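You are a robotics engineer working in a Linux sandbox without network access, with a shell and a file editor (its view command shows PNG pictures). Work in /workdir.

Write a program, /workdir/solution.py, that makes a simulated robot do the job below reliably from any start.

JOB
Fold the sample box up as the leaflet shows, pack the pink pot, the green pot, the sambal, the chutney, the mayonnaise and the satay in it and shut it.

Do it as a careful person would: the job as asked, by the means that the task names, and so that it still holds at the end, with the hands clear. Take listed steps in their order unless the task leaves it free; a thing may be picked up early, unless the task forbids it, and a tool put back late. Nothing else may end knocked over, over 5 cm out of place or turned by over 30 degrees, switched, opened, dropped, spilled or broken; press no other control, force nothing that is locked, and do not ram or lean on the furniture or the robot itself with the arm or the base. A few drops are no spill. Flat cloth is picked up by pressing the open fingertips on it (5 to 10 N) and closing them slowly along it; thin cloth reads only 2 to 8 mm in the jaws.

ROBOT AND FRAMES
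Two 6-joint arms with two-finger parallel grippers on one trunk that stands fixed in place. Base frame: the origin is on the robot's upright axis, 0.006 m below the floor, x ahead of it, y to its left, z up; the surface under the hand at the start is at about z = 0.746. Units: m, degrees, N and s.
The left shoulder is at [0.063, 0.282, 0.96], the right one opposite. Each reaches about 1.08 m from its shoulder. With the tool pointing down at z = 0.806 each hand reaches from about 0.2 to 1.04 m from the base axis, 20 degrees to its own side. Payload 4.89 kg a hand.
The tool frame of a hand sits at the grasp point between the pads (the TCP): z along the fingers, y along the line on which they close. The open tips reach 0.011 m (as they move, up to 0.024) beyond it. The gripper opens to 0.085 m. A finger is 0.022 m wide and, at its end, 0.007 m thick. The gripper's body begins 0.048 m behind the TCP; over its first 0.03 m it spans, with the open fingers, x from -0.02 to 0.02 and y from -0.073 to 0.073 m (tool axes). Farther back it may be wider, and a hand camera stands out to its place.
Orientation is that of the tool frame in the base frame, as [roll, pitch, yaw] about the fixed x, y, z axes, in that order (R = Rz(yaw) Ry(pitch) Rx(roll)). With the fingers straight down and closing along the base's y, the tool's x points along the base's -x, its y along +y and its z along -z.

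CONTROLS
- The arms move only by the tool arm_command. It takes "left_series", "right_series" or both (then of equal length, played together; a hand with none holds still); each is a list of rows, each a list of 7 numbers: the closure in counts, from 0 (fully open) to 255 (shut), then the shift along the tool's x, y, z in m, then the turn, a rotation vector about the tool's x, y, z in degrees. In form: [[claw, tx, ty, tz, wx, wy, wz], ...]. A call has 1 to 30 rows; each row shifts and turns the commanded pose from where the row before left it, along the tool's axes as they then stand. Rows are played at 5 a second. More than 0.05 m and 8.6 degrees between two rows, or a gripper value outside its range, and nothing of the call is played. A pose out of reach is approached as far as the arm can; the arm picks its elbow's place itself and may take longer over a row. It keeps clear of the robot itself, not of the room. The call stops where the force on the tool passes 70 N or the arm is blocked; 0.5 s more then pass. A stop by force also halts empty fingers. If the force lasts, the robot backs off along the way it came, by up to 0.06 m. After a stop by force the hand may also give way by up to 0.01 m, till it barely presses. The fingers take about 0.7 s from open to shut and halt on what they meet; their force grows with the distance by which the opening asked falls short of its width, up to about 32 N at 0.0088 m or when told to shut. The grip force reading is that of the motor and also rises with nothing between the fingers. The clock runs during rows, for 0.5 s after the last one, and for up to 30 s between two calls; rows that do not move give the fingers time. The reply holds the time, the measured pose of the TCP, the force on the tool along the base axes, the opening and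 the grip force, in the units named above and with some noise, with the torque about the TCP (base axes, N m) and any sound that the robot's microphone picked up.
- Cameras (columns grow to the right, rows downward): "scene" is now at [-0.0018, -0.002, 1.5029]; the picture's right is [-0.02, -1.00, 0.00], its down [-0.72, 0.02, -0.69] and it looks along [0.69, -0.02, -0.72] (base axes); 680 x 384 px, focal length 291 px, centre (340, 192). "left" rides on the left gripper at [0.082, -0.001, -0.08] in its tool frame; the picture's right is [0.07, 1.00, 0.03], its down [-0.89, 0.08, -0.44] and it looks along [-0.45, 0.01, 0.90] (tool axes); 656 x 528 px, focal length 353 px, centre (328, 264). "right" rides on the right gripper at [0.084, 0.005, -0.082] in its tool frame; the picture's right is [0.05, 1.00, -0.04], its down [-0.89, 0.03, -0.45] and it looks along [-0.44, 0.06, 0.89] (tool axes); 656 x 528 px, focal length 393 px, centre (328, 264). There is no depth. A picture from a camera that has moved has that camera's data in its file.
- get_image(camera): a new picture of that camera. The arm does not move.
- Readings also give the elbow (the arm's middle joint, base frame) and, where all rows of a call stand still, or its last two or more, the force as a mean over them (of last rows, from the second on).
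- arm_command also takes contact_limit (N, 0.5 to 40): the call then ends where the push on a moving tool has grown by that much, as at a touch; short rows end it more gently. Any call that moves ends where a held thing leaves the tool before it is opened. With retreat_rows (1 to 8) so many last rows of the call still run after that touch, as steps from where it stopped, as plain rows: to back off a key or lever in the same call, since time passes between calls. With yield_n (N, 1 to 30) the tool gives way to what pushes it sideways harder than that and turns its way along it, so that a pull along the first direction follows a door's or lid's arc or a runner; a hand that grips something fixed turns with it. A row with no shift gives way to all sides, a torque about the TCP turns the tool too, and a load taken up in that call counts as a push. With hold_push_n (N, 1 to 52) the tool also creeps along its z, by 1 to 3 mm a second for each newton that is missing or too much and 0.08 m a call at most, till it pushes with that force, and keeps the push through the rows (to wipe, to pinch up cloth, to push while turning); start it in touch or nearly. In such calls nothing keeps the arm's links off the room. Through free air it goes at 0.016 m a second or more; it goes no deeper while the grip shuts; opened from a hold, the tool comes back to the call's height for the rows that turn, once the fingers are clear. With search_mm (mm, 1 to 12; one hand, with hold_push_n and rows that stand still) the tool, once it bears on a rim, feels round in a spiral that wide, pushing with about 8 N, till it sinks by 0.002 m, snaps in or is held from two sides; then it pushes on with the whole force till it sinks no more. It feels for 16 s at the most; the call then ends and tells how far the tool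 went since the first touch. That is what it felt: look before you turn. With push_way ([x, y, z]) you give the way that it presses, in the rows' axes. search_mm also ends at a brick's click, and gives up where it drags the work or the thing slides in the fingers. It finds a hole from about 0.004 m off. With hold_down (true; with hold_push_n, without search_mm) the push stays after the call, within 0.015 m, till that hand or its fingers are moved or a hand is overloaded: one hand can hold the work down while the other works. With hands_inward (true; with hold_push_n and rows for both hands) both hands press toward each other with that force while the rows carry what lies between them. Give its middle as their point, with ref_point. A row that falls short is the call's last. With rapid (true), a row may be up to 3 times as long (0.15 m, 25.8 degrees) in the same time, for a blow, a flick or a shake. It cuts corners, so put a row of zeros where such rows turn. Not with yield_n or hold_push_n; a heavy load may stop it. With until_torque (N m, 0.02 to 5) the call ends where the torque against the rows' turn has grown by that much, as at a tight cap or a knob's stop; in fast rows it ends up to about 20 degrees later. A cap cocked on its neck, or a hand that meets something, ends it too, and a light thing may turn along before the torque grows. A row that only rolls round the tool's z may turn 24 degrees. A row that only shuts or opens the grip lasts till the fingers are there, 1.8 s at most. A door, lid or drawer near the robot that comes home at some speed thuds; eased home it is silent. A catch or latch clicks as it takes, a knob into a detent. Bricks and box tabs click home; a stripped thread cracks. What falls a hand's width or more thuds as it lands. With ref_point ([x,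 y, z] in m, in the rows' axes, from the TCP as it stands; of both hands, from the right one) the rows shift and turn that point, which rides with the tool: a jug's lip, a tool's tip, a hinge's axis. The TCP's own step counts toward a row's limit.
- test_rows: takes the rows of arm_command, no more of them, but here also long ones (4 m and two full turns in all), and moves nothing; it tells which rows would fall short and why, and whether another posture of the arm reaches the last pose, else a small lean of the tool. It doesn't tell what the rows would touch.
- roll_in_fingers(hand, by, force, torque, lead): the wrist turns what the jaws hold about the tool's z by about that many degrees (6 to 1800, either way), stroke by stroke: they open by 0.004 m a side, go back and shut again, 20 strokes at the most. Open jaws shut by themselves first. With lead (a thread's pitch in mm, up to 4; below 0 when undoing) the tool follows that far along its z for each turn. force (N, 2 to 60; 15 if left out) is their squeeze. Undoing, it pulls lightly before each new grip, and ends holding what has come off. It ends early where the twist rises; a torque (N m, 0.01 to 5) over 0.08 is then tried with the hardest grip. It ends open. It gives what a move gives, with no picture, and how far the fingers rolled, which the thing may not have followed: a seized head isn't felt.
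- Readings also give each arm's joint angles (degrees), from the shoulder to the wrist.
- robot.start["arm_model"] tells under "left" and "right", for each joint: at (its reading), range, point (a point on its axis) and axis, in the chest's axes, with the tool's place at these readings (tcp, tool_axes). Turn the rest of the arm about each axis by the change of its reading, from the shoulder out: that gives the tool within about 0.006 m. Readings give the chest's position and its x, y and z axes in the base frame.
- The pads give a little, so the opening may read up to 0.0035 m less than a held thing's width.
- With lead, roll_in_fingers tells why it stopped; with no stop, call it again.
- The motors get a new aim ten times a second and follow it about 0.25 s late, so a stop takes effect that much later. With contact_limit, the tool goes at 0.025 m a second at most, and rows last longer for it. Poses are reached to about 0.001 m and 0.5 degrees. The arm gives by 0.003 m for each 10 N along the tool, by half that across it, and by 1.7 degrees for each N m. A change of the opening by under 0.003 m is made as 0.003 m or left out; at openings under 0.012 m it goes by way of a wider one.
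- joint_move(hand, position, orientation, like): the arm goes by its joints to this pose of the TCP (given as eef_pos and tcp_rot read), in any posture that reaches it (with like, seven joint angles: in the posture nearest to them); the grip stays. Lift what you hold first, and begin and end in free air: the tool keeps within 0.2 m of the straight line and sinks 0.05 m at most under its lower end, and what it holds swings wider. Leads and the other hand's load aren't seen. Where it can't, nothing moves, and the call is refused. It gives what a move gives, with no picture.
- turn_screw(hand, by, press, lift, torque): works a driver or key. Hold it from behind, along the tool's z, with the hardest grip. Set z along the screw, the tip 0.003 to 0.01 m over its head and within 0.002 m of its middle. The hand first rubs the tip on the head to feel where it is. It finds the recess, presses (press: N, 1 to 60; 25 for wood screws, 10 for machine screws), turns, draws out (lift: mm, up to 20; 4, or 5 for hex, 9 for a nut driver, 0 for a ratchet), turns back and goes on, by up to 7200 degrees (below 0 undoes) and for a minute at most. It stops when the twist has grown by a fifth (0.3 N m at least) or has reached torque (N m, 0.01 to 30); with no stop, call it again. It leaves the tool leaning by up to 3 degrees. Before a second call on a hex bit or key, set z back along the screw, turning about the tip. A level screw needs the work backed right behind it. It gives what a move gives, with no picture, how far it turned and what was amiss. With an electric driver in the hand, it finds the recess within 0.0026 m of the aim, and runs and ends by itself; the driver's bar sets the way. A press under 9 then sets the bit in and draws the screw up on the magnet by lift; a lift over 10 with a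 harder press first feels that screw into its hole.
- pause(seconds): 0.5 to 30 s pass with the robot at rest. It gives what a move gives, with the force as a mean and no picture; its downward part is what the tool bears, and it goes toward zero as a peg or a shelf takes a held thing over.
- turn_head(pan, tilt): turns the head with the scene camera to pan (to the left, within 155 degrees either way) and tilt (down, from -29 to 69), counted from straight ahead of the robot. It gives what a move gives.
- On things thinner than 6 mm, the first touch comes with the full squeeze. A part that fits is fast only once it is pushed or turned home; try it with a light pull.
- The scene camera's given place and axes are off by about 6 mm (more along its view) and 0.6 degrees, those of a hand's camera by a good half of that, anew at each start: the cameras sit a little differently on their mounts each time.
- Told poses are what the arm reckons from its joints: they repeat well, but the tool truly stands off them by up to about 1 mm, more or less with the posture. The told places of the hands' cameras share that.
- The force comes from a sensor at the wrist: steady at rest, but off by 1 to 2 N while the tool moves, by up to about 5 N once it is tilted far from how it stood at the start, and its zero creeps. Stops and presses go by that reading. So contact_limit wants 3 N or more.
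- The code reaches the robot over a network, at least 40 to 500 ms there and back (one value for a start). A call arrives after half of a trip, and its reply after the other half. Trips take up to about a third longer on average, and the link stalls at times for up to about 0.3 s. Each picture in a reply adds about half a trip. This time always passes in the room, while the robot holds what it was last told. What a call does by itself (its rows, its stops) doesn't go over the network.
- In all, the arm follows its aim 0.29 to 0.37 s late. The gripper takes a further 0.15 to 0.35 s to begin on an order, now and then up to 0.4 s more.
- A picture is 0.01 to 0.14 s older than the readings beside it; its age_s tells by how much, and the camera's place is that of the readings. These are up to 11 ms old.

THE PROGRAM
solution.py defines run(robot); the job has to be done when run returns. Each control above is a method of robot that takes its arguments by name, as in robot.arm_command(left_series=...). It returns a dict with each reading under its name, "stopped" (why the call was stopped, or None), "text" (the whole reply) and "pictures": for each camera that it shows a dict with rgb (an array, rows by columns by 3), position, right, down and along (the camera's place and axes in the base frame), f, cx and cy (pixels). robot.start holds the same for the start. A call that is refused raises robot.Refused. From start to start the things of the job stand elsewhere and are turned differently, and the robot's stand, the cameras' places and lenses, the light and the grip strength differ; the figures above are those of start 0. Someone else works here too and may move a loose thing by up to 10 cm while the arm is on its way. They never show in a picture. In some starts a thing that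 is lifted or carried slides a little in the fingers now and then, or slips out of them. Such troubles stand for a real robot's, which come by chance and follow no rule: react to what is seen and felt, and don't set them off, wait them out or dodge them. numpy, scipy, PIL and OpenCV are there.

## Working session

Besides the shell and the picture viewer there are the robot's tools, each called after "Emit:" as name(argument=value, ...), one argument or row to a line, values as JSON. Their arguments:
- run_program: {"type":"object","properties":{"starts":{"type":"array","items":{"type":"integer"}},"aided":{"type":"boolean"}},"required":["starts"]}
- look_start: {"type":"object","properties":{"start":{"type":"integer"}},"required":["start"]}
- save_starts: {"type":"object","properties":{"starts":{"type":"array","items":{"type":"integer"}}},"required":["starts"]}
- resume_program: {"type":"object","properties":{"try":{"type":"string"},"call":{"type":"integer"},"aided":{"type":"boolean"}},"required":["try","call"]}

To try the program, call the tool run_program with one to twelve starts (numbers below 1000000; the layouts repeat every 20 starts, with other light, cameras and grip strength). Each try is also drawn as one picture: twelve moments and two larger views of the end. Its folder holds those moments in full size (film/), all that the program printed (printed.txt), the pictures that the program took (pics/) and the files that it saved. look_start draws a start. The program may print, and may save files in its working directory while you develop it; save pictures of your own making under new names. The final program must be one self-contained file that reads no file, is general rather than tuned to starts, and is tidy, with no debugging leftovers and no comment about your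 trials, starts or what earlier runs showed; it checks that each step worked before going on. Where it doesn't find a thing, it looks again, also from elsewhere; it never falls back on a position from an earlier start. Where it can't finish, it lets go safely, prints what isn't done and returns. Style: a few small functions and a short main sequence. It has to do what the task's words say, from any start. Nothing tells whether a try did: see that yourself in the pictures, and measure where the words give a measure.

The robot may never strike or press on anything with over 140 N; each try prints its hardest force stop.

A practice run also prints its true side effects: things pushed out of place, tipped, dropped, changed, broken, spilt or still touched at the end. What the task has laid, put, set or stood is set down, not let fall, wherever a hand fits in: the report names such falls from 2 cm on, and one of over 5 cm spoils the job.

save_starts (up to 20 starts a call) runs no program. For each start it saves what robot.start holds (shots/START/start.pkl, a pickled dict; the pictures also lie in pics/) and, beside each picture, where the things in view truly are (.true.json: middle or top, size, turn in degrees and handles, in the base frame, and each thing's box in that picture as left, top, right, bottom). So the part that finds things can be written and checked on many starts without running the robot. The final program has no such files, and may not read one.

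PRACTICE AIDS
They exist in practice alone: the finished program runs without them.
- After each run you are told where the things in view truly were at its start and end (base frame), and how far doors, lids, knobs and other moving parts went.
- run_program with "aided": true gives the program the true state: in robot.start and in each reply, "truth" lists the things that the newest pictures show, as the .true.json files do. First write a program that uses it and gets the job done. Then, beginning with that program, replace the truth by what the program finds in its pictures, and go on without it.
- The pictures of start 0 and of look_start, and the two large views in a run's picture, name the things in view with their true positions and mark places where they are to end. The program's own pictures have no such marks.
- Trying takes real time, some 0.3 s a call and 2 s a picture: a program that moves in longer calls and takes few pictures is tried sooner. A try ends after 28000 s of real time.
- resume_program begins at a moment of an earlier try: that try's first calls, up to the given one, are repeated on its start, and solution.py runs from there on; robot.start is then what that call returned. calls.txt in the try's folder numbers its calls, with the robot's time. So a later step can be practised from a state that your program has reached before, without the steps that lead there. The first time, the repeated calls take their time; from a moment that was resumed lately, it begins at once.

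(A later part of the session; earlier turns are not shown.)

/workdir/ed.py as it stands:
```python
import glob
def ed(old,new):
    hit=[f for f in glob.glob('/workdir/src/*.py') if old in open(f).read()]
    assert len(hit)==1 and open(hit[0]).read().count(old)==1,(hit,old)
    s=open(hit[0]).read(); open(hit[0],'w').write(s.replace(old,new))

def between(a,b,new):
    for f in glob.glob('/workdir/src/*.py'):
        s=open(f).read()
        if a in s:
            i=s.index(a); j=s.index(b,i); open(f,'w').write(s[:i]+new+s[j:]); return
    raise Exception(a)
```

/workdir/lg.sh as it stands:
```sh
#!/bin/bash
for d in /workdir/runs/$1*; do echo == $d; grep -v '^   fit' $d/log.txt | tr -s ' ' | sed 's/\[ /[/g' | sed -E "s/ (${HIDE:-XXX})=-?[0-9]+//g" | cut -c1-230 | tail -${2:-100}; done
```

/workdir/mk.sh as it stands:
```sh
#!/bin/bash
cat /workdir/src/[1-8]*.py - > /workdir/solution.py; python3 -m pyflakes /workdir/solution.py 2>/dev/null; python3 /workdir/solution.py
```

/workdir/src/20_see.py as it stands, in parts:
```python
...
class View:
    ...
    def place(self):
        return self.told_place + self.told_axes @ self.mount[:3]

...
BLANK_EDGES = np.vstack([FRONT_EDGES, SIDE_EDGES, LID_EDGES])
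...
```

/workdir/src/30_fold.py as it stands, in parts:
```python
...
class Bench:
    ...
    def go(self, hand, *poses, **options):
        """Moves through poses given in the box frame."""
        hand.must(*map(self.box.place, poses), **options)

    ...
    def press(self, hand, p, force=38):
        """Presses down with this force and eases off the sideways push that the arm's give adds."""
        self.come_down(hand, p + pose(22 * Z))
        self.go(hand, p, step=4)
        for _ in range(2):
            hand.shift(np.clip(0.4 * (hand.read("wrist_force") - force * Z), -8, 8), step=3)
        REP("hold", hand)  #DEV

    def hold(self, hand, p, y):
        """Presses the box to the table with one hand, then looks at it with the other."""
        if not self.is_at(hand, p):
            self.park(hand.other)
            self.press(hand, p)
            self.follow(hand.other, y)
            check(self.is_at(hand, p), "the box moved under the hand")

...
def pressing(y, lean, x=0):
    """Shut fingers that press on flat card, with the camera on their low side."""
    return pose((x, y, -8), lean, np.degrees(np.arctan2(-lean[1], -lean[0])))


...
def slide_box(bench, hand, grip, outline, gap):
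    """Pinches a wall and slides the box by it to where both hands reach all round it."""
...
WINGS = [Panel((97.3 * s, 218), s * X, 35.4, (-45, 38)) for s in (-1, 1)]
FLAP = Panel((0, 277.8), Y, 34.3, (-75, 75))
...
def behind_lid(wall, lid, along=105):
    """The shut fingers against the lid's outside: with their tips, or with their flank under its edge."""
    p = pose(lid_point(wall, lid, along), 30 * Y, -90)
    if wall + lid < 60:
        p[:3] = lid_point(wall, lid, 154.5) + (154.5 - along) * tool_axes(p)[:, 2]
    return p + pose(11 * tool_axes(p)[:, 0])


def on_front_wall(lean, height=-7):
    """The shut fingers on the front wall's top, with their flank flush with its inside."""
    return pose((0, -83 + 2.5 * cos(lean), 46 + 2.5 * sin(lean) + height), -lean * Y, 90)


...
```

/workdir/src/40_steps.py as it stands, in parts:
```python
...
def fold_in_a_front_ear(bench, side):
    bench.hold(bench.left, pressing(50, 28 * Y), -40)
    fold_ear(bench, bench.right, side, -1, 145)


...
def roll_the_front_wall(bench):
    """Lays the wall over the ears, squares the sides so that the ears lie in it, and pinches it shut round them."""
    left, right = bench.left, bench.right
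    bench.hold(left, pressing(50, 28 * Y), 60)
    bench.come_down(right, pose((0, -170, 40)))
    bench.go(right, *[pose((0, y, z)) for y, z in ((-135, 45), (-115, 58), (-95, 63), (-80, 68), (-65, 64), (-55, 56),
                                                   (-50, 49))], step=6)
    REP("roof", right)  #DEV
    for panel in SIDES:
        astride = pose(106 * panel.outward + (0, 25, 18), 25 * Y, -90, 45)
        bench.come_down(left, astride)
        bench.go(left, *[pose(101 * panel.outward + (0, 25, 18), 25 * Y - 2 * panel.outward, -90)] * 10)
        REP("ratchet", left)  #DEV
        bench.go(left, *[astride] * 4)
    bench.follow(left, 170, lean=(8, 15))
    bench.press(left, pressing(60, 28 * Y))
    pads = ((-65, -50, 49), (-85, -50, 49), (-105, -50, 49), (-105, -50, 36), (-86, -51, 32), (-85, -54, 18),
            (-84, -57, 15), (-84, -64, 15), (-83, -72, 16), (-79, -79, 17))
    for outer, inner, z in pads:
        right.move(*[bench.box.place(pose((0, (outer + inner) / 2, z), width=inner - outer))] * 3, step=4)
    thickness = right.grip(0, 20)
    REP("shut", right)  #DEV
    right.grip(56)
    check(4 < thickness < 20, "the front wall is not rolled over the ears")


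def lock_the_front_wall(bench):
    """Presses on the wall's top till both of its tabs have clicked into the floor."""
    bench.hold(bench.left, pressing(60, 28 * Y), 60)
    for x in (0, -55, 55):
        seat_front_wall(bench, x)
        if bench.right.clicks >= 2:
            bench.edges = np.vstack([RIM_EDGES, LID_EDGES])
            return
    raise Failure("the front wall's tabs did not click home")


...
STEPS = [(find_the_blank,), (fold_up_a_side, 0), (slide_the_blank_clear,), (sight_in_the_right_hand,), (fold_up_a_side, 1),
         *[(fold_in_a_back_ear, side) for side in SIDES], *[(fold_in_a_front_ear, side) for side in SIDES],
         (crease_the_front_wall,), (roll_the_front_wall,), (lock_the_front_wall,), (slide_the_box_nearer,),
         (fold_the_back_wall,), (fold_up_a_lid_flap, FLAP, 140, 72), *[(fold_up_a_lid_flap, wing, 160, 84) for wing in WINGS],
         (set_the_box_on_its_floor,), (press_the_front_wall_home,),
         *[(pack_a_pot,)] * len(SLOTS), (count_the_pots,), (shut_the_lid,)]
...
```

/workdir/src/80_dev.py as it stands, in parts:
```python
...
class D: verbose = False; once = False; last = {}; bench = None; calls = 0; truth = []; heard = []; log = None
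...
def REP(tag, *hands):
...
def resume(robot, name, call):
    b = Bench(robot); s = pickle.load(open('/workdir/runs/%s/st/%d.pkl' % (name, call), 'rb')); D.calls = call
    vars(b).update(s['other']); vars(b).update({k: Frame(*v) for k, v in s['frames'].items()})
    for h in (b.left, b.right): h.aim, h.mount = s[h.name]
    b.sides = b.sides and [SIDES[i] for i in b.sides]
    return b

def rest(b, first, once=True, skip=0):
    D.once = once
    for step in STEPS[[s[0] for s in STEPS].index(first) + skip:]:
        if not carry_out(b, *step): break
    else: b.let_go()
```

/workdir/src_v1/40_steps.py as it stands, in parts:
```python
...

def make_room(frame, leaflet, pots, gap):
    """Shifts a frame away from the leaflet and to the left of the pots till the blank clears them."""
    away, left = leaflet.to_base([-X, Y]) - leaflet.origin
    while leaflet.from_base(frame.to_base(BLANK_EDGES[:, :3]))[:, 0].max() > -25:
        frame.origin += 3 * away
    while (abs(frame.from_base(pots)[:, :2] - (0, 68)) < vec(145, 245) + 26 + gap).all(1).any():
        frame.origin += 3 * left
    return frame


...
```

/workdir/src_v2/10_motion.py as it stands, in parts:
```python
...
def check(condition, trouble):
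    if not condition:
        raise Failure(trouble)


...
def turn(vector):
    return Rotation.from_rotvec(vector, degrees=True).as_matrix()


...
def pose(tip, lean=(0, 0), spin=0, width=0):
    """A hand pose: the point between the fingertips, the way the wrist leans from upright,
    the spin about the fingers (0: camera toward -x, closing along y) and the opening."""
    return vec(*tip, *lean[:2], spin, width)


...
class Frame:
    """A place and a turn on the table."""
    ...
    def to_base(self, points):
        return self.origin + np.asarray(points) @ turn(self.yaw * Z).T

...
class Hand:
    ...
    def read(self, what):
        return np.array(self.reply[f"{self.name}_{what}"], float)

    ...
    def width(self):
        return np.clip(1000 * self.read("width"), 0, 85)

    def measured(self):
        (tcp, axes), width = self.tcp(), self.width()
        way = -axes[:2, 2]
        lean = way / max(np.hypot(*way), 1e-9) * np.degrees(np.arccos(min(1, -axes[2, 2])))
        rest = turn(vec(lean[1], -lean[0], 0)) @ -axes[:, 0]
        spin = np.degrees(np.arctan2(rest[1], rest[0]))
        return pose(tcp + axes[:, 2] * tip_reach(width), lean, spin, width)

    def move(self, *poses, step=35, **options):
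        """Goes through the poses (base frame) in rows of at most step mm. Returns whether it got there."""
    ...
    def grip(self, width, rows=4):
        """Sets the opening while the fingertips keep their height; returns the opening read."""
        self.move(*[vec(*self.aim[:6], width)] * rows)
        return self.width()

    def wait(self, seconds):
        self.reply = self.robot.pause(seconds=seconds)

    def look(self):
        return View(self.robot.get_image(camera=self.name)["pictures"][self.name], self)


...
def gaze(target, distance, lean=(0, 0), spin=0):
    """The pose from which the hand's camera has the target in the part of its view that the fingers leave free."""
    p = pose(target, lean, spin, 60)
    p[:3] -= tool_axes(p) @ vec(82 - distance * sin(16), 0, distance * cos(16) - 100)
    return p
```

```bash
cd /workdir && ./lg.sh 045_start2 200 | awk '$1>=100 && $1<=190' | cut -c1-220; ./lg.sh 045_start1/ 200 | awk '$1>=120 && $1<=220' | cut -c1-220;  ./lg.sh 045_start0 14
```

```text
103 ear seen at 90 e[-1 -1 0] RBE=90 RS=75
103 == fold_in_a_back_ear e[-1 -1 0]
110 hold l[1 50 7] w0.0 F[1 0 35] e[-3 -2 0]
120 ear seen at 80 e[-1 -1 0] LFE=81 LS=79
120 == fold_in_a_front_ear e[-1 -1 0]
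128 ear seen at 76 e[1 -1 0] RFE=80 RS=78
128 == fold_in_a_front_ear e[1 -1 0]
132 pushed r[-1 -143 3] w56.2 F[-1 -17 7] e[0 0 0]
133 lifted r[-1 -116 54] w54.8 F[1 -6 4] e[0 1 -1] FW=2 IW=14 WT=53
137 front up 51 r[-11 -146 210] w60.3 F[0 -1 -1] e[0 1 -1]
137 == crease_the_front_wall e[0 1 -1]
140 roof r[-1 -50 51] w0.0 F[-1 -1 7] e[0 0 -1] FW=88 IW=9 LFE=107 RFE=110 WT=75
144 ratchet l[-100 25 18] w3.0 F[-1 0 0] e[1 0 -1] FW=89 LFE=90 LS=92 RFE=112 RS=86 WT=78
149 ratchet l[102 26 18] w3.0 F[0 0 1] e[1 -1 0] LS=88 RFE=90 RS=92 WT=80
158 hold l[1 61 7] w0.0 F[-2 2 38] e[-1 -2 0] FW=88 IW=8 WT=82
171 shut r[-1 -77 20] w17.0 F[0 4 6] e[0 -2 0] IW=74 WT=88 stopped in row 6 (right hand): the held thing left the tool; the commanded pose is now the measured one
172 == roll_the_front_wall e[0 -2 0] IW=56 WT=83
176 seat r[-1 -73 45] w0.0 F[-5 2 27] e[0 -2 0] FW=54 IW=57 LFE=88 RFE=88 WT=65
181 seat r[-56 -73 45] w0.0 F[-6 0 30] e[0 -2 0] LFE=91 LS=90
186 seat r[54 -73 45] w0.0 F[-5 2 27] e[0 -2 0]
187 FAIL lock_the_front_wall: the front wall's tabs did not click home l[2 60 7] w0.0 F[2 1 42] r[54 -78 55] w0.0 F[0 0 0] e[0 -2 0] FW=52 IW=45 RFE=81 RS=82 WT=64
== /workdir/runs/045_start0
402 down r[-59 -32 18] w46.8 F[0 1 1] chu[-60. -32. 18.] t0 e[-1 0 0]
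407 == pack_a_pot e[-1 0 0]
409 counted e[-1 0 0]
409 == count_the_pots e[-1 0 0]
417 hold r[0 -81 46] w0.0 F[3 0 13] e[-1 0 0]
422 up l[0 93 144] w0.0 F[1 0 1] e[0 1 0] BW=86 L=5
423 lid 69 l[0 -5 79] w0.0 F[1 0 5] e[0 1 0] BW=91 L=69
425 horn r[0 -81 45] w0.0 F[-6 -3 14] e[0 1 0] LF=95
427 lid 81 l[0 -11 59] w0.0 F[1 4 7] e[0 1 0] L=84 LF=104
430 lid down l[0 -13 47] w0.0 F[-6 2 31] e[0 1 0] L=92 LF=88
434 seat r[1 -75 45] w0.0 F[-8 -4 34] e[1 1 0]
442 lid seen at 89 e[1 1 0]
442 == shut_the_lid e[1 1 0]
END BW=91 FW=90 IW=88 LBE=90 LFE=91 LLW=94 LS=88 L=92 LF=88 RBE=89 RFE=90 RLW=93 RS=90 WT=92 [61.0, 35.0, 18.0] [59.0, -32.0, 18.0] [0.0, 36.0, 18.0] [-60.0, -32.0, 18.0] [-59.0, 36.0, 18.0] [0.0, -31.0, 18.0]grep: /workdir/runs/045_start1/calls.txt/log.txt: Not a directory
grep: /workdir/runs/045_start1/film/log.txt: No such file or directory
grep: /workdir/runs/045_start1/film.png/log.txt: Not a directory
grep: /workdir/runs/045_start1/log.txt/log.txt: Not a directory
grep: /workdir/runs/045_start1/pics/log.txt: No such file or directory
grep: /workdir/runs/045_start1/printed.txt/log.txt: Not a directory
grep: /workdir/runs/045_start1/solution.py/log.txt: Not a directory
grep: /workdir/runs/045_start1/st/log.txt: No such file or directory
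```

```bash
cd /workdir && grep -a 'gre\[' runs/045_start1/log.txt | cut -c1-200; grep -aE '== fold_the_back|== fold_up_a_lid' runs/045_start0/log.txt | cut -c1-60; python3 - <<'E'
from ed import ed, between
ed('''        return np.linalg.norm(self.box.place(p)[:3] - (*hand.measured()[:2], hand.aim[2])) < 8
''','''        off = hand.measured() - self.box.place(p)
        return np.hypot(*off[:2]) < 8 and off[2] < 20
''')
ed('''    away, left = leaflet.to_base([-X, Y]) - leaflet.origin
''','')
ed("frame.origin += 3 * away","frame.origin -= turn(leaflet.yaw * Z) @ (3 * X)")
ed("frame.origin += 3 * left","frame.origin += 3 * Y")
ed("Frame((585, 110,","Frame((575, 110,")
E
./mk.sh <<'E'
def run(robot):
    b=resume(robot,"045_start2",158); r=b.right
    def P(outer,inner,z,lean=0):
        r.move(*[b.box.place(pose((0, (outer + inner) / 2, z), lean*Y, width=inner - outer))] * 3, step=4); REP('p %s'%((outer,inner,z,lean),),r)
    for p in ((-65, -50, 49), (-85, -50, 49), (-105, -50, 49), (-105, -50, 36), (-86, -51, 32), (-85, -54, 18),
            (-84, -57, 15), (-84, -64, 15), (-83, -72, 16), (-79, -79, 17),(-79,-79,17),(-79,-79,21),(-79,-79,25),(-79,-79,23,-5),(-79,-79,23,-10),(-79,-79,23,0)): P(*p)
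E
```

```text
207 tipped r[ -1  82 164] w0.0 F[ 1 -2  3] l[  0 101   8] w0.0 F[-1  1 38]  gre[   8. -147.   16.] t0 e[ 1 82  0] TILT90 BW=90
209 == fold_the_back_wall   e[ 0 18  0] TILT39
230 == fold_up_a_lid_flap   e[ 0 16  0] TILT39
242 == fold_up_a_lid_flap   e[ 0 18  0] TILT39
254 == fold_up_a_lid_flap   e[ 0 18  0] TILT39
```

Emit:
resume_program(
  try="045_start2",
  call=158,
  aided=true,
)

```text
start 2: the program ran to its end; ended at 448 s after 16 calls; force stops 0; side effects: sample box is still touched; sample box front is still touched; sample box inner is still touched; picture: runs/046_start2/film.png
truly, at the start (base frame, m): sample box middle [0.681, 0.31, 0.739], turned 27.0 degrees; pink pot middle [0.518, 0.046, 0.753], turned -111.0 degrees; sample box inside top [0.68, 0.312, 0.74], turned 27.0 degrees; green pot middle [0.801, -0.045, 0.753], turned -139.0 degrees; sambal middle [0.676, -0.072, 0.753], turned -158.0 degrees; chutney middle [0.905, -0.015, 0.753], turned 4.0 degrees; mayonnaise middle [0.561, -0.082, 0.753], turned -81.0 degrees; satay middle [0.704, 0.046, 0.753], turned 36.0 degrees; top rail middle [0.7, -0.147, 0.743], turned 1.0 degrees; top rail middle [0.701, -0.198, 0.743], turned 0.0 degrees; sample box back wall middle [0.633, 0.402, 0.739], turned to -0.0 degrees (shut 90.0, open 0.0); sample box right back ear middle [0.743, 0.458, 0.739], turned to 0.0 degrees (shut 90.0, open 0.0); sample box lid middle [0.589, 0.489, 0.739], turned to 0.0 degrees (shut 90.0, open 0.0); sample box right lid wing middle [0.688, 0.543, 0.739], turned to 0.0 degrees (shut 90.0, open 0.0); rack frame middle [0.67, -0.39, 0.765], turned -93.0 degrees; sample box right side middle [0.79, 0.366, 0.739], turned to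 0.0 degrees (shut 90.0, open 0.0)
truly, at the end (base frame, m): sample box middle [0.582, 0.303, 0.74], turned 5.0 degrees; pink pot middle [0.518, 0.046, 0.753], turned -111.0 degrees; sample box inside top [0.582, 0.305, 0.741], turned 5.0 degrees; green pot middle [0.801, -0.045, 0.753], turned -139.0 degrees; sambal middle [0.676, -0.072, 0.753], turned -158.0 degrees; chutney middle [0.905, -0.015, 0.753], turned 4.0 degrees; satay middle [0.704, 0.046, 0.753], turned 36.0 degrees; sample box wall top middle [0.588, 0.226, 0.785], turned to 69.8 degrees (shut 90.0, open 0.0); sample box inner wall middle [0.588, 0.229, 0.765], turned to 110.3 degrees (shut 90.0, open 0.0); sample box front wall middle [0.589, 0.222, 0.763], turned to 90.0 degrees (shut 90.0, open 0.0); sample box back wall middle [0.574, 0.406, 0.739], turned to 1.0 degrees (shut 90.0, open 0.0); sample box right back ear middle [0.653, 0.388, 0.761], turned to 89.8 degrees (shut 90.0, open 0.0); sample box left front ear middle [0.514, 0.219, 0.763], turned to 89.6 degrees (shut 90.0, open 0.0); sample box right front ear middle [0.663, 0.231, 0.764], turned to 89.6 degrees (shut 90.0, open 0.0); sample box left back ear middle [0.498, 0.376, 0.761], turned to 89.5 degrees (shut 90.0, open 0.0); sample box right side middle [0.684, 0.312, 0.762], turned to 88.2 degrees (shut 90.0, open 0.0)
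truly, parts that move: sample box back wall turns from 90 (shut) to 0 (open) degrees: -0 at the start, -0 to 1.2 on the way, 1 at the end; sample box right back ear turns from 90 (shut) to 0 (open) degrees: 0 at the start, -7.3 to 155.2 on the way, 89.8 at the end; sample box lid turns from 90 (shut) to 0 (open) degrees: 0 at the start, 0 to 0 on the way, -0 at the end; sample box right lid wing turns from 90 (shut) to 0 (open) degrees: 0 at the start, 0 to 0 on the way, 0 at the end; sample box right side turns from 90 (shut) to 0 (open) degrees: 0 at the start, 0 to 137.9 on the way, 88.2 at the end; sample box left lid wing turns from 90 (shut) to 0 (open) degrees: 0 at the start, 0 to 0 on the way, 0 at the end; sample box left back ear turns from 90 (shut) to 0 (open) degrees: 0 at the start, -13.4 to 152.9 on the way, 89.5 at the end; sample box lid flap turns from 90 (shut) to 0 (open) degrees: 0 at the start, 0 to 0 on the way, 0 at the end
```

```bash
cd /workdir && ./lg.sh 046 100
```

```text
== /workdir/runs/046_start2
159 p (-65, -50, 49, 0) r[-2 -58 48] w14.8 F[-2 0 3] e[-1 -2 0] FW=89 IW=8 LBE=90 LFE=90 RBE=90 RFE=91 WT=82
160 p (-85, -50, 49, 0) r[-1 -67 48] w34.8 F[1 1 3] e[-1 -2 0] FW=84 LFE=89 RFE=89 WT=85
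161 p (-105, -50, 49, 0) r[-2 -77 48] w55.1 F[1 2 4] e[-1 -2 0] FW=82 WT=87
162 p (-105, -50, 36, 0) r[-1 -77 38] w55.1 F[0 1 9] e[-1 -2 0] IW=16 WT=93
163 p (-86, -51, 32, 0) r[-2 -69 35] w35.9 F[-1 -2 9] e[-1 -2 0] FW=87 IW=20
164 p (-85, -54, 18, 0) r[-1 -70 23] w32.6 F[-1 -2 12] e[-1 -2 0] FW=90 IW=37 LFE=91 RFE=91 WT=98
165 p (-84, -57, 15, 0) r[-1 -71 20] w27.8 F[-5 -6 14] e[-1 -2 0] IW=45
166 p (-84, -64, 15, 0) r[-1 -74 18] w20.7 F[-1 -3 10] e[-1 -2 0] IW=57 LFE=90 RFE=90
167 p (-83, -72, 16, 0) r[-1 -76 18] w18.9 F[-2 -1 10] e[-1 -2 0] IW=68 WT=92
168 p (-79, -79, 17, 0) r[-2 -76 18] w17.8 F[1 3 6] e[-1 -2 0] IW=77 WT=86
169 p (-79, -79, 17, 0) r[-2 -78 18] w13.7 F[-2 -2 6] e[-1 -2 0] IW=97 WT=74
170 p (-79, -79, 21, 0) r[-1 -80 19] w10.0 F[1 -2 0] e[-1 -2 0] IW=109 WT=70
171 p (-79, -79, 25, 0) r[-2 -80 21] w9.2 F[-1 -2 -4] e[-1 -2 0] TILT1 IW=110
172 p (-79, -79, 23, -5) r[-2 -80 18] w10.4 F[4 3 -7] e[-1 -2 0] IW=113 WT=65
173 p (-79, -79, 23, -10) r[-2 -79 19] w12.6 F[3 5 -6] e[-1 -3 0] IW=115 WT=58
174 p (-79, -79, 23, 0) r[-2 -80 21] w9.2 F[-2 -4 -4] e[-1 -3 0] TILT1 IW=110 WT=70
```

```bash
cd /workdir && python3 - <<'E'
from ed import ed, between
ed("bench.edges, 35)","bench.edges)")
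ed("grip, BLANK_EDGES, 50)","grip, BLANK_EDGES)")
ed("def slide_box(bench, hand, grip, outline, gap):","def slide_box(bench, hand, grip, outline):")
ed("outline, bench.leaflet, pots, gap)\n    frames","outline, bench.leaflet, pots, 50)\n    frames")
E
./mk.sh <<'E'
def run(robot):
    b=resume(robot,"045_start2",158); r=b.right
    def P(outer,inner,z,lean=0):
        r.move(*[b.box.place(pose((0, (outer + inner) / 2, z), lean*Y, width=inner - outer))] * 3, step=4); REP('p %s'%((outer,inner,z,lean),),r)
    for p in ((-65, -50, 49), (-85, -50, 49), (-105, -50, 49), (-105, -50, 36), (-86, -51, 32), (-85, -54, 18),
            (-84, -57, 14), (-84, -64, 16), (-83, -68, 21), (-83, -73, 24),(-79,-79,24),(-79,-79,24),(-79,-79,24)): P(*p)
E
```

```text
(no output)
```

Emit:
resume_program(
  try="045_start2",
  call=158,
  aided=true,
)

```text
start 2: the program ran to its end; ended at 446 s after 13 calls; force stops 0; side effects: sample box is still touched; sample box front is still touched; sample box inner is still touched; picture: runs/047_start2/film.png
truly, at the start (base frame, m): sample box middle [0.681, 0.31, 0.739], turned 27.0 degrees; pink pot middle [0.518, 0.046, 0.753], turned -111.0 degrees; sample box inside top [0.68, 0.312, 0.74], turned 27.0 degrees; green pot middle [0.801, -0.045, 0.753], turned -139.0 degrees; sambal middle [0.676, -0.072, 0.753], turned -158.0 degrees; chutney middle [0.905, -0.015, 0.753], turned 4.0 degrees; mayonnaise middle [0.561, -0.082, 0.753], turned -81.0 degrees; satay middle [0.704, 0.046, 0.753], turned 36.0 degrees; top rail middle [0.7, -0.147, 0.743], turned 1.0 degrees; top rail middle [0.701, -0.198, 0.743], turned 0.0 degrees; sample box back wall middle [0.633, 0.402, 0.739], turned to -0.0 degrees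 (shut 90.0, open 0.0); sample box right back ear middle [0.743, 0.458, 0.739], turned to 0.0 degrees (shut 90.0, open 0.0); sample box lid middle [0.589, 0.489, 0.739], turned to 0.0 degrees (shut 90.0, open 0.0); sample box right lid wing middle [0.688, 0.543, 0.739], turned to 0.0 degrees (shut 90.0, open 0.0); rack frame middle [0.67, -0.39, 0.765], turned -93.0 degrees; sample box right side middle [0.79, 0.366, 0.739], turned to 0.0 degrees (shut 90.0, open 0.0)
truly, at the end (base frame, m): sample box middle [0.582, 0.304, 0.74], turned 5.0 degrees; pink pot middle [0.518, 0.046, 0.753], turned -111.0 degrees; sample box inside top [0.582, 0.305, 0.742], turned 5.0 degrees; green pot middle [0.801, -0.045, 0.753], turned -139.0 degrees; sambal middle [0.676, -0.072, 0.753], turned -158.0 degrees; chutney middle [0.905, -0.015, 0.753], turned 4.0 degrees; satay middle [0.704, 0.046, 0.753], turned 36.0 degrees; sample box wall top middle [0.589, 0.226, 0.786], turned to 71.4 degrees (shut 90.0, open 0.0); sample box inner wall middle [0.589, 0.229, 0.766], turned to 108.8 degrees (shut 90.0, open 0.0); sample box front wall middle [0.589, 0.223, 0.764], turned to 89.9 degrees (shut 90.0, open 0.0); sample box back wall middle [0.574, 0.406, 0.739], turned to 1.2 degrees (shut 90.0, open 0.0); sample box right back ear middle [0.653, 0.389, 0.761], turned to 89.8 degrees (shut 90.0, open 0.0); sample box left front ear middle [0.514, 0.22, 0.764], turned to 89.6 degrees (shut 90.0, open 0.0); sample box right front ear middle [0.664, 0.232, 0.764], turned to 89.6 degrees (shut 90.0, open 0.0); sample box left back ear middle [0.498, 0.376, 0.761], turned to 89.5 degrees (shut 90.0, open 0.0); sample box right side middle [0.684, 0.313, 0.762], turned to 88.5 degrees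 (shut 90.0, open 0.0)
truly, parts that move: sample box back wall turns from 90 (shut) to 0 (open) degrees: -0 at the start, -0 to 1.7 on the way, 1.2 at the end; sample box right back ear turns from 90 (shut) to 0 (open) degrees: 0 at the start, 0 to 89.8 on the way, 89.8 at the end; sample box lid turns from 90 (shut) to 0 (open) degrees: 0 at the start, 0 to 0 on the way, 0 at the end; sample box right lid wing turns from 90 (shut) to 0 (open) degrees: 0 at the start, 0 to 0 on the way, 0 at the end; sample box right side turns from 90 (shut) to 0 (open) degrees: 0 at the start, 0 to 90.2 on the way, 88.5 at the end; sample box inner wall turns from 90 (shut) to 0 (open) degrees: 7.8 at the start, 7.2 to 108.8 on the way, 108.8 at the end; sample box wall top turns from 90 (shut) to 0 (open) degrees: 82 at the start, 69.9 to 98.3 on the way, 71.4 at the end; sample box front wall turns from 90 (shut) to 0 (open) degrees: 87.5 at the start, 82.6 to 90.5 on the way, 89.9 at the end
```

```bash
cd /workdir && ./lg.sh 047 9
```

```text
== /workdir/runs/047_start2
163 p (-86, -51, 32, 0) r[-2 -69 35] w35.9 F[-1 -2 10] e[-1 -2 0] FW=87 IW=18
164 p (-85, -54, 18, 0) r[-1 -69 23] w32.6 F[-2 -3 12] e[-1 -2 0] FW=90 IW=37 LFE=91 RFE=91 WT=98
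165 p (-84, -57, 14, 0) r[-1 -72 16] w25.9 F[0 -3 8] e[-1 -2 0] IW=51 LFE=90
166 p (-84, -64, 16, 0) r[-1 -75 16] w19.6 F[-2 -7 4] e[-1 -2 0] FW=89 IW=69 WT=91
167 p (-83, -68, 21, 0) r[-2 -76 18] w18.5 F[-1 -4 0] e[-1 -2 0] IW=74 RFE=90 WT=88
168 p (-83, -73, 24, 0) r[-2 -77 22] w14.4 F[2 2 -1] e[-1 -2 0] TILT2 BW=2 IW=94 RS=89 WT=76
169 p (-79, -79, 24, 0) r[-2 -79 22] w10.0 F[-2 -1 0] e[-1 -2 0] TILT2 IW=108 WT=70
170 p (-79, -79, 24, 0) r[-2 -80 20] w9.2 F[-2 -3 -3] e[-1 -2 0] TILT1 WT=71
171 p (-79, -79, 24, 0) r[-2 -80 20] w9.2 F[-1 -3 -4] e[-1 -2 0] TILT1
```

```bash
cd /workdir && python3 - <<'E'
from ed import ed, between
between("    bench.press(left, pressing(60, 28 * Y))\n", "def lock_the_front_wall", '''    bench.press(left, ON_THE_FLOOR)
    pads = ((-65, -50, 49), (-85, -50, 49), (-105, -50, 49), (-105, -50, 36), (-86, -51, 32), (-85, -54, 18),
            (-84, -57, 14), (-84, -64, 16), (-83, -68, 21), (-83, -73, 23))
    for outer, inner, z in pads:
        right.move(*[bench.box.place(pose((0, (outer + inner) / 2, z), width=inner - outer))] * 3, step=4)
    for lean in (0, -6) * 4:  # rocking lifts the tabs where they catch on the floor
        right.move(*[bench.box.place(pose((0, -79, 23), lean * Y))] * 15, step=4)
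        thickness = right.width()
        REP("shut", right)  #DEV
        if thickness < 12:
            break
    right.grip(56)
    check(4 < thickness < 12, "the front wall is not rolled over the ears")


''')
ed("bench.hold(bench.left, pressing(60, 28 * Y), 60)","bench.hold(bench.left, ON_THE_FLOOR, 60)")
import re
s=open('src/40_steps.py').read().replace("pressing(50, 28 * Y)","ON_THE_FLOOR"); open('src/40_steps.py','w').write(s)
ed("def make_room(", "ON_THE_FLOOR = pressing(50, 28 * Y)\n\n\ndef make_room(")
E
cat > /tmp/exp.py <<'E'
def W(tag,*h):
    t={k['name']:k.get('now') for k in D.truth}
    REP(tag+' %s'%[t.get('sample box '+n) for n in ('back wall','lid','lid flap','left lid wing','right lid wing')],*h)
def lid_angle(b):
    b.go(b.left, gaze((0, 0, 45), 330, (-25, 0))); b.left.look(); W('seen')
    for i in range(4): b.left.wait(15); W('later')
    return 90
def run(robot):
    STEPS[:]=[(fold_up_a_lid_flap, FLAP, FO, 50), *[(fold_up_a_lid_flap, wing, WO, 60) for wing in WINGS],(set_the_box_on_its_floor,),(press_the_front_wall_home,),(shut_the_lid,)]
    b=resume(robot,"045_start0",209); rest(b,fold_up_a_lid_flap)
E
(cat /tmp/exp.py; echo "FO,WO=140,160") | ./mk.sh
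```

```text
(no output)
```

Emit:
resume_program(
  try="045_start0",
  call=209,
  aided=true,
)

```text
start 0: the program ran to its end; ended at 952 s after 102 calls; force stops 0; side effects: none; picture: runs/048_start0/film.png
truly, at the start (base frame, m): sample box middle [0.673, 0.187, 0.748], turned 16.0 degrees; pink pot middle [0.946, -0.086, 0.761], turned -31.0 degrees; sample box inside top [0.673, 0.188, 0.749], turned 16.0 degrees; green pot middle [0.73, -0.007, 0.761], turned 15.0 degrees; sambal middle [0.797, -0.04, 0.761], turned -141.0 degrees; chutney middle [0.545, -0.164, 0.761], turned 158.0 degrees; mayonnaise middle [0.706, -0.141, 0.761], turned -55.0 degrees; satay middle [0.542, -0.036, 0.761], turned 75.0 degrees; sample box back wall middle [0.644, 0.286, 0.748], turned to -0.0 degrees (shut 90.0, open 0.0); sample box right back ear middle [0.763, 0.32, 0.748], turned to 0.0 degrees (shut 90.0, open 0.0); sample box lid middle [0.617, 0.38, 0.748], turned to 0.0 degrees (shut 90.0, open 0.0); sample box right lid wing middle [0.725, 0.414, 0.748], turned to 0.0 degrees (shut 90.0, open 0.0); top rail middle [0.732, -0.256, 0.753], turned 6.0 degrees; sample box right side middle [0.792, 0.221, 0.748], turned to 0.0 degrees (shut 90.0, open 0.0); sample box left back ear middle [0.527, 0.251, 0.748], turned to 0.0 degrees (shut 90.0, open 0.0); rack frame middle [0.745, -0.443, 0.774], turned -84.0 degrees
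truly, at the end (base frame, m): pink pot middle [0.946, -0.086, 0.761], turned -31.0 degrees; green pot middle [0.73, -0.007, 0.761], turned 15.0 degrees; sambal middle [0.797, -0.04, 0.761], turned -141.0 degrees; chutney middle [0.545, -0.164, 0.761], turned 158.0 degrees; mayonnaise middle [0.706, -0.141, 0.761], turned -55.0 degrees; satay middle [0.542, -0.036, 0.761], turned 75.0 degrees; sample box back wall middle [0.577, 0.209, 0.77], turned to 87.0 degrees (shut 90.0, open 0.0); sample box left lid wing middle [0.488, 0.123, 0.775], turned to 94.2 degrees (shut 90.0, open 0.0); sample box lid middle [0.583, 0.134, 0.792], turned to 92.4 degrees (shut 90.0, open 0.0); sample box left side middle [0.482, 0.119, 0.77], turned to 89.7 degrees (shut 90.0, open 0.0); rack frame middle [0.745, -0.443, 0.774], turned -84.0 degrees
truly, parts that move: sample box back wall turns from 90 (shut) to 0 (open) degrees: -0 at the start, -0.1 to 91.6 on the way, 87 at the end; sample box right back ear turns from 90 (shut) to 0 (open) degrees: 0 at the start, -5.8 to 154 on the way, 89.3 at the end; sample box lid turns from 90 (shut) to 0 (open) degrees: 0 at the start, -0.4 to 92.4 on the way, 92.4 at the end; sample box right lid wing turns from 90 (shut) to 0 (open) degrees: 0 at the start, 0 to 158.4 on the way, 94.2 at the end; sample box right side turns from 90 (shut) to 0 (open) degrees: 0 at the start, 0 to 137.2 on the way, 89.6 at the end; sample box left back ear turns from 90 (shut) to 0 (open) degrees: 0 at the start, -10.9 to 154.7 on the way, 89.3 at the end; sample box left lid wing turns from 90 (shut) to 0 (open) degrees: 0 at the start, 0 to 158.4 on the way, 94.2 at the end; sample box lid flap turns from 90 (shut) to 0 (open) degrees: 0 at the start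, 0 to 129.4 on the way, 86.9 at the end
```

```bash
cd /workdir && ./lg.sh 048 100 | grep -E 'seen|later|lid |horn|up l|FAIL'; (cat /tmp/exp.py; echo "FO,WO=140,140") | ./mk.sh
```

```text
230 seen at 78 e[0 16 0] TILT39 LF=76
242 seen at 96 e[0 17 0] TILT39 LLW=94
254 seen at 96 e[0 17 0] TILT39 RLW=94
286 up l[0 92 143] w0.0 F[1 0 0] e[0 0 0] L=5
287 lid 69 l[0 -5 80] w0.0 F[-1 4 11] e[0 0 0] L=68 LF=75
289 horn r[0 -80 46] w0.0 F[-3 -5 17] e[0 0 0] FW=91 L=70 LF=99
291 lid 81 l[-1 -12 61] w0.0 F[-1 5 13] e[0 0 0] BW=91 L=83 LF=105
294 lid down l[0 -14 47] w0.0 F[-7 2 33] e[1 -1 0] FW=89 L=92 LF=88
306 seen [None, 92.4, 86.9, 94.2, None] e[1 -2 0] LF=87
307 later [None, 92.4, 86.9, 94.2, None] e[1 -2 0]
308 later [None, 92.4, 86.9, 94.2, None] e[1 -2 0]
309 later [None, 92.4, 86.9, 94.2, None] e[1 -2 0]
310 later [None, 92.4, 86.9, 94.2, None] e[1 -2 0]
310 lid seen at 90 e[1 -2 0]
310 == shut_the_lid e[1 -2 0]
```

Emit:
resume_program(
  try="045_start0",
  call=209,
  aided=true,
)

```text
start 0: the program ran to its end; ended at 838 s after 79 calls; force stops 0; side effects: sample box front is still touched; sample box roll is still touched; sample box lid is still touched; picture: runs/049_start0/film.png
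truly, at the start (base frame, m): sample box middle [0.673, 0.187, 0.748], turned 16.0 degrees; pink pot middle [0.946, -0.086, 0.761], turned -31.0 degrees; sample box inside top [0.673, 0.188, 0.749], turned 16.0 degrees; green pot middle [0.73, -0.007, 0.761], turned 15.0 degrees; sambal middle [0.797, -0.04, 0.761], turned -141.0 degrees; chutney middle [0.545, -0.164, 0.761], turned 158.0 degrees; mayonnaise middle [0.706, -0.141, 0.761], turned -55.0 degrees; satay middle [0.542, -0.036, 0.761], turned 75.0 degrees; sample box back wall middle [0.644, 0.286, 0.748], turned to -0.0 degrees (shut 90.0, open 0.0); sample box right back ear middle [0.763, 0.32, 0.748], turned to 0.0 degrees (shut 90.0, open 0.0); sample box lid middle [0.617, 0.38, 0.748], turned to 0.0 degrees (shut 90.0, open 0.0); sample box right lid wing middle [0.725, 0.414, 0.748], turned to 0.0 degrees (shut 90.0, open 0.0); top rail middle [0.732, -0.256, 0.753], turned 6.0 degrees; sample box right side middle [0.792, 0.221, 0.748], turned to 0.0 degrees (shut 90.0, open 0.0); sample box left back ear middle [0.527, 0.251, 0.748], turned to 0.0 degrees (shut 90.0, open 0.0); rack frame middle [0.745, -0.443, 0.774], turned -84.0 degrees
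truly, at the end (base frame, m): sample box middle [0.583, 0.128, 0.748], turned 4.0 degrees; sample box inside top [0.583, 0.13, 0.749], turned 4.0 degrees; green pot middle [0.73, -0.007, 0.761], turned 15.0 degrees; sambal middle [0.797, -0.04, 0.761], turned -141.0 degrees; chutney middle [0.545, -0.164, 0.761], turned 158.0 degrees; mayonnaise middle [0.706, -0.141, 0.761], turned -55.0 degrees; satay middle [0.542, -0.036, 0.761], turned 75.0 degrees; sample box wall top middle [0.588, 0.051, 0.791], turned to 90.8 degrees (shut 90.0, open 0.0); sample box lid middle [0.581, 0.156, 0.846], turned to 43.4 degrees (shut 90.0, open 0.0); sample box front wall middle [0.588, 0.047, 0.77], turned to 90.5 degrees (shut 90.0, open 0.0); sample box inner wall middle [0.588, 0.054, 0.77], turned to 88.3 degrees (shut 90.0, open 0.0); sample box lid flap middle [0.586, 0.088, 0.892], turned to 77.5 degrees (shut 90.0, open 0.0); sample box left lid wing middle [0.482, 0.136, 0.837], turned to 79.5 degrees (shut 90.0, open 0.0); sample box right lid wing middle [0.683, 0.149, 0.837], turned to 76.3 degrees (shut 90.0, open 0.0); sample box back wall middle [0.578, 0.209, 0.77], turned to 90.8 degrees (shut 90.0, open 0.0); sample box left back ear middle [0.501, 0.199, 0.77], turned to 95.0 degrees (shut 90.0, open 0.0)
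truly, parts that move: sample box back wall turns from 90 (shut) to 0 (open) degrees: -0 at the start, -0 to 90.8 on the way, 90.8 at the end; sample box right back ear turns from 90 (shut) to 0 (open) degrees: 0 at the start, 0 to 88.6 on the way, 88.6 at the end; sample box lid turns from 90 (shut) to 0 (open) degrees: 0 at the start, -0.4 to 43.4 on the way, 43.4 at the end; sample box right lid wing turns from 90 (shut) to 0 (open) degrees: 0 at the start, 0 to 130.8 on the way, 76.3 at the end; sample box right side turns from 90 (shut) to 0 (open) degrees: 0 at the start, 0 to 89.5 on the way, 89.5 at the end; sample box left back ear turns from 90 (shut) to 0 (open) degrees: 0 at the start, 0 to 95 on the way, 95 at the end; sample box left side turns from 90 (shut) to 0 (open) degrees: 89.1 at the start, 89.1 to 89.5 on the way, 89.5 at the end; sample box left lid wing turns from 90 (shut) to 0 (open) degrees: 0 at the start, 0 to 137 on the way, 79.5 at the end
shut the lid: the left hand did not get there: stopped in row 16 (left hand): the force on the tool changed by as much as was asked; the commanded pose now lies on the row's line, as far along as the tool got
```

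```bash
cd /workdir && ./lg.sh 049 100 | grep -E 'seen|later|lid |horn|up l|FAIL'
```

```text
230 seen at 79 e[0 16 0] TILT39 LF=77
242 seen at 83 e[0 18 0] TILT39 LLW=81
254 seen at 80 e[0 18 0] TILT39 RLW=77
286 up l[0 92 144] w0.0 F[0 0 1] e[1 0 -1] BW=87 L=5
288 FAIL shut_the_lid: the left hand did not get there: stopped in row 16 (left hand): the force on the tool changed by as much as was asked; the commanded pose now lies on l[1 16 114] w0.0 F[3 1 4] r[0 -83 46] w0.0 F[-2 -3 14] e[
```

```bash
cd /workdir && python3 - <<'E'
from ed import ed, between
ed("for a in range(6, 70, 7)]","for a in range(2, 66, 7)]")
ed("(25, 20, 15, 8)), step=3)","range(25, -1, -5)), step=3)")
ed("[behind_lid(90, a, 105) for a in (73, 77, 81)]","[behind_lid(90, a) for a in (69, 73, 77, 81)]")
ed("on_front_wall(8, 4), on_front_wall(20, 8) - pose(45 * Y)","on_front_wall(0, 4), on_front_wall(0, 8) - pose(45 * Y)")
ed("[behind_lid(90, a, 105) for a in (85, 89, 93)]","[behind_lid(90, a) for a in (85, 89, 92)]")
ed("FLAP, 140, 72)","FLAP, 146, 72)")
ed("wing, 160, 84)","wing, 160, 88)")
E
./mk.sh </dev/null
```

```text
(no output)
```

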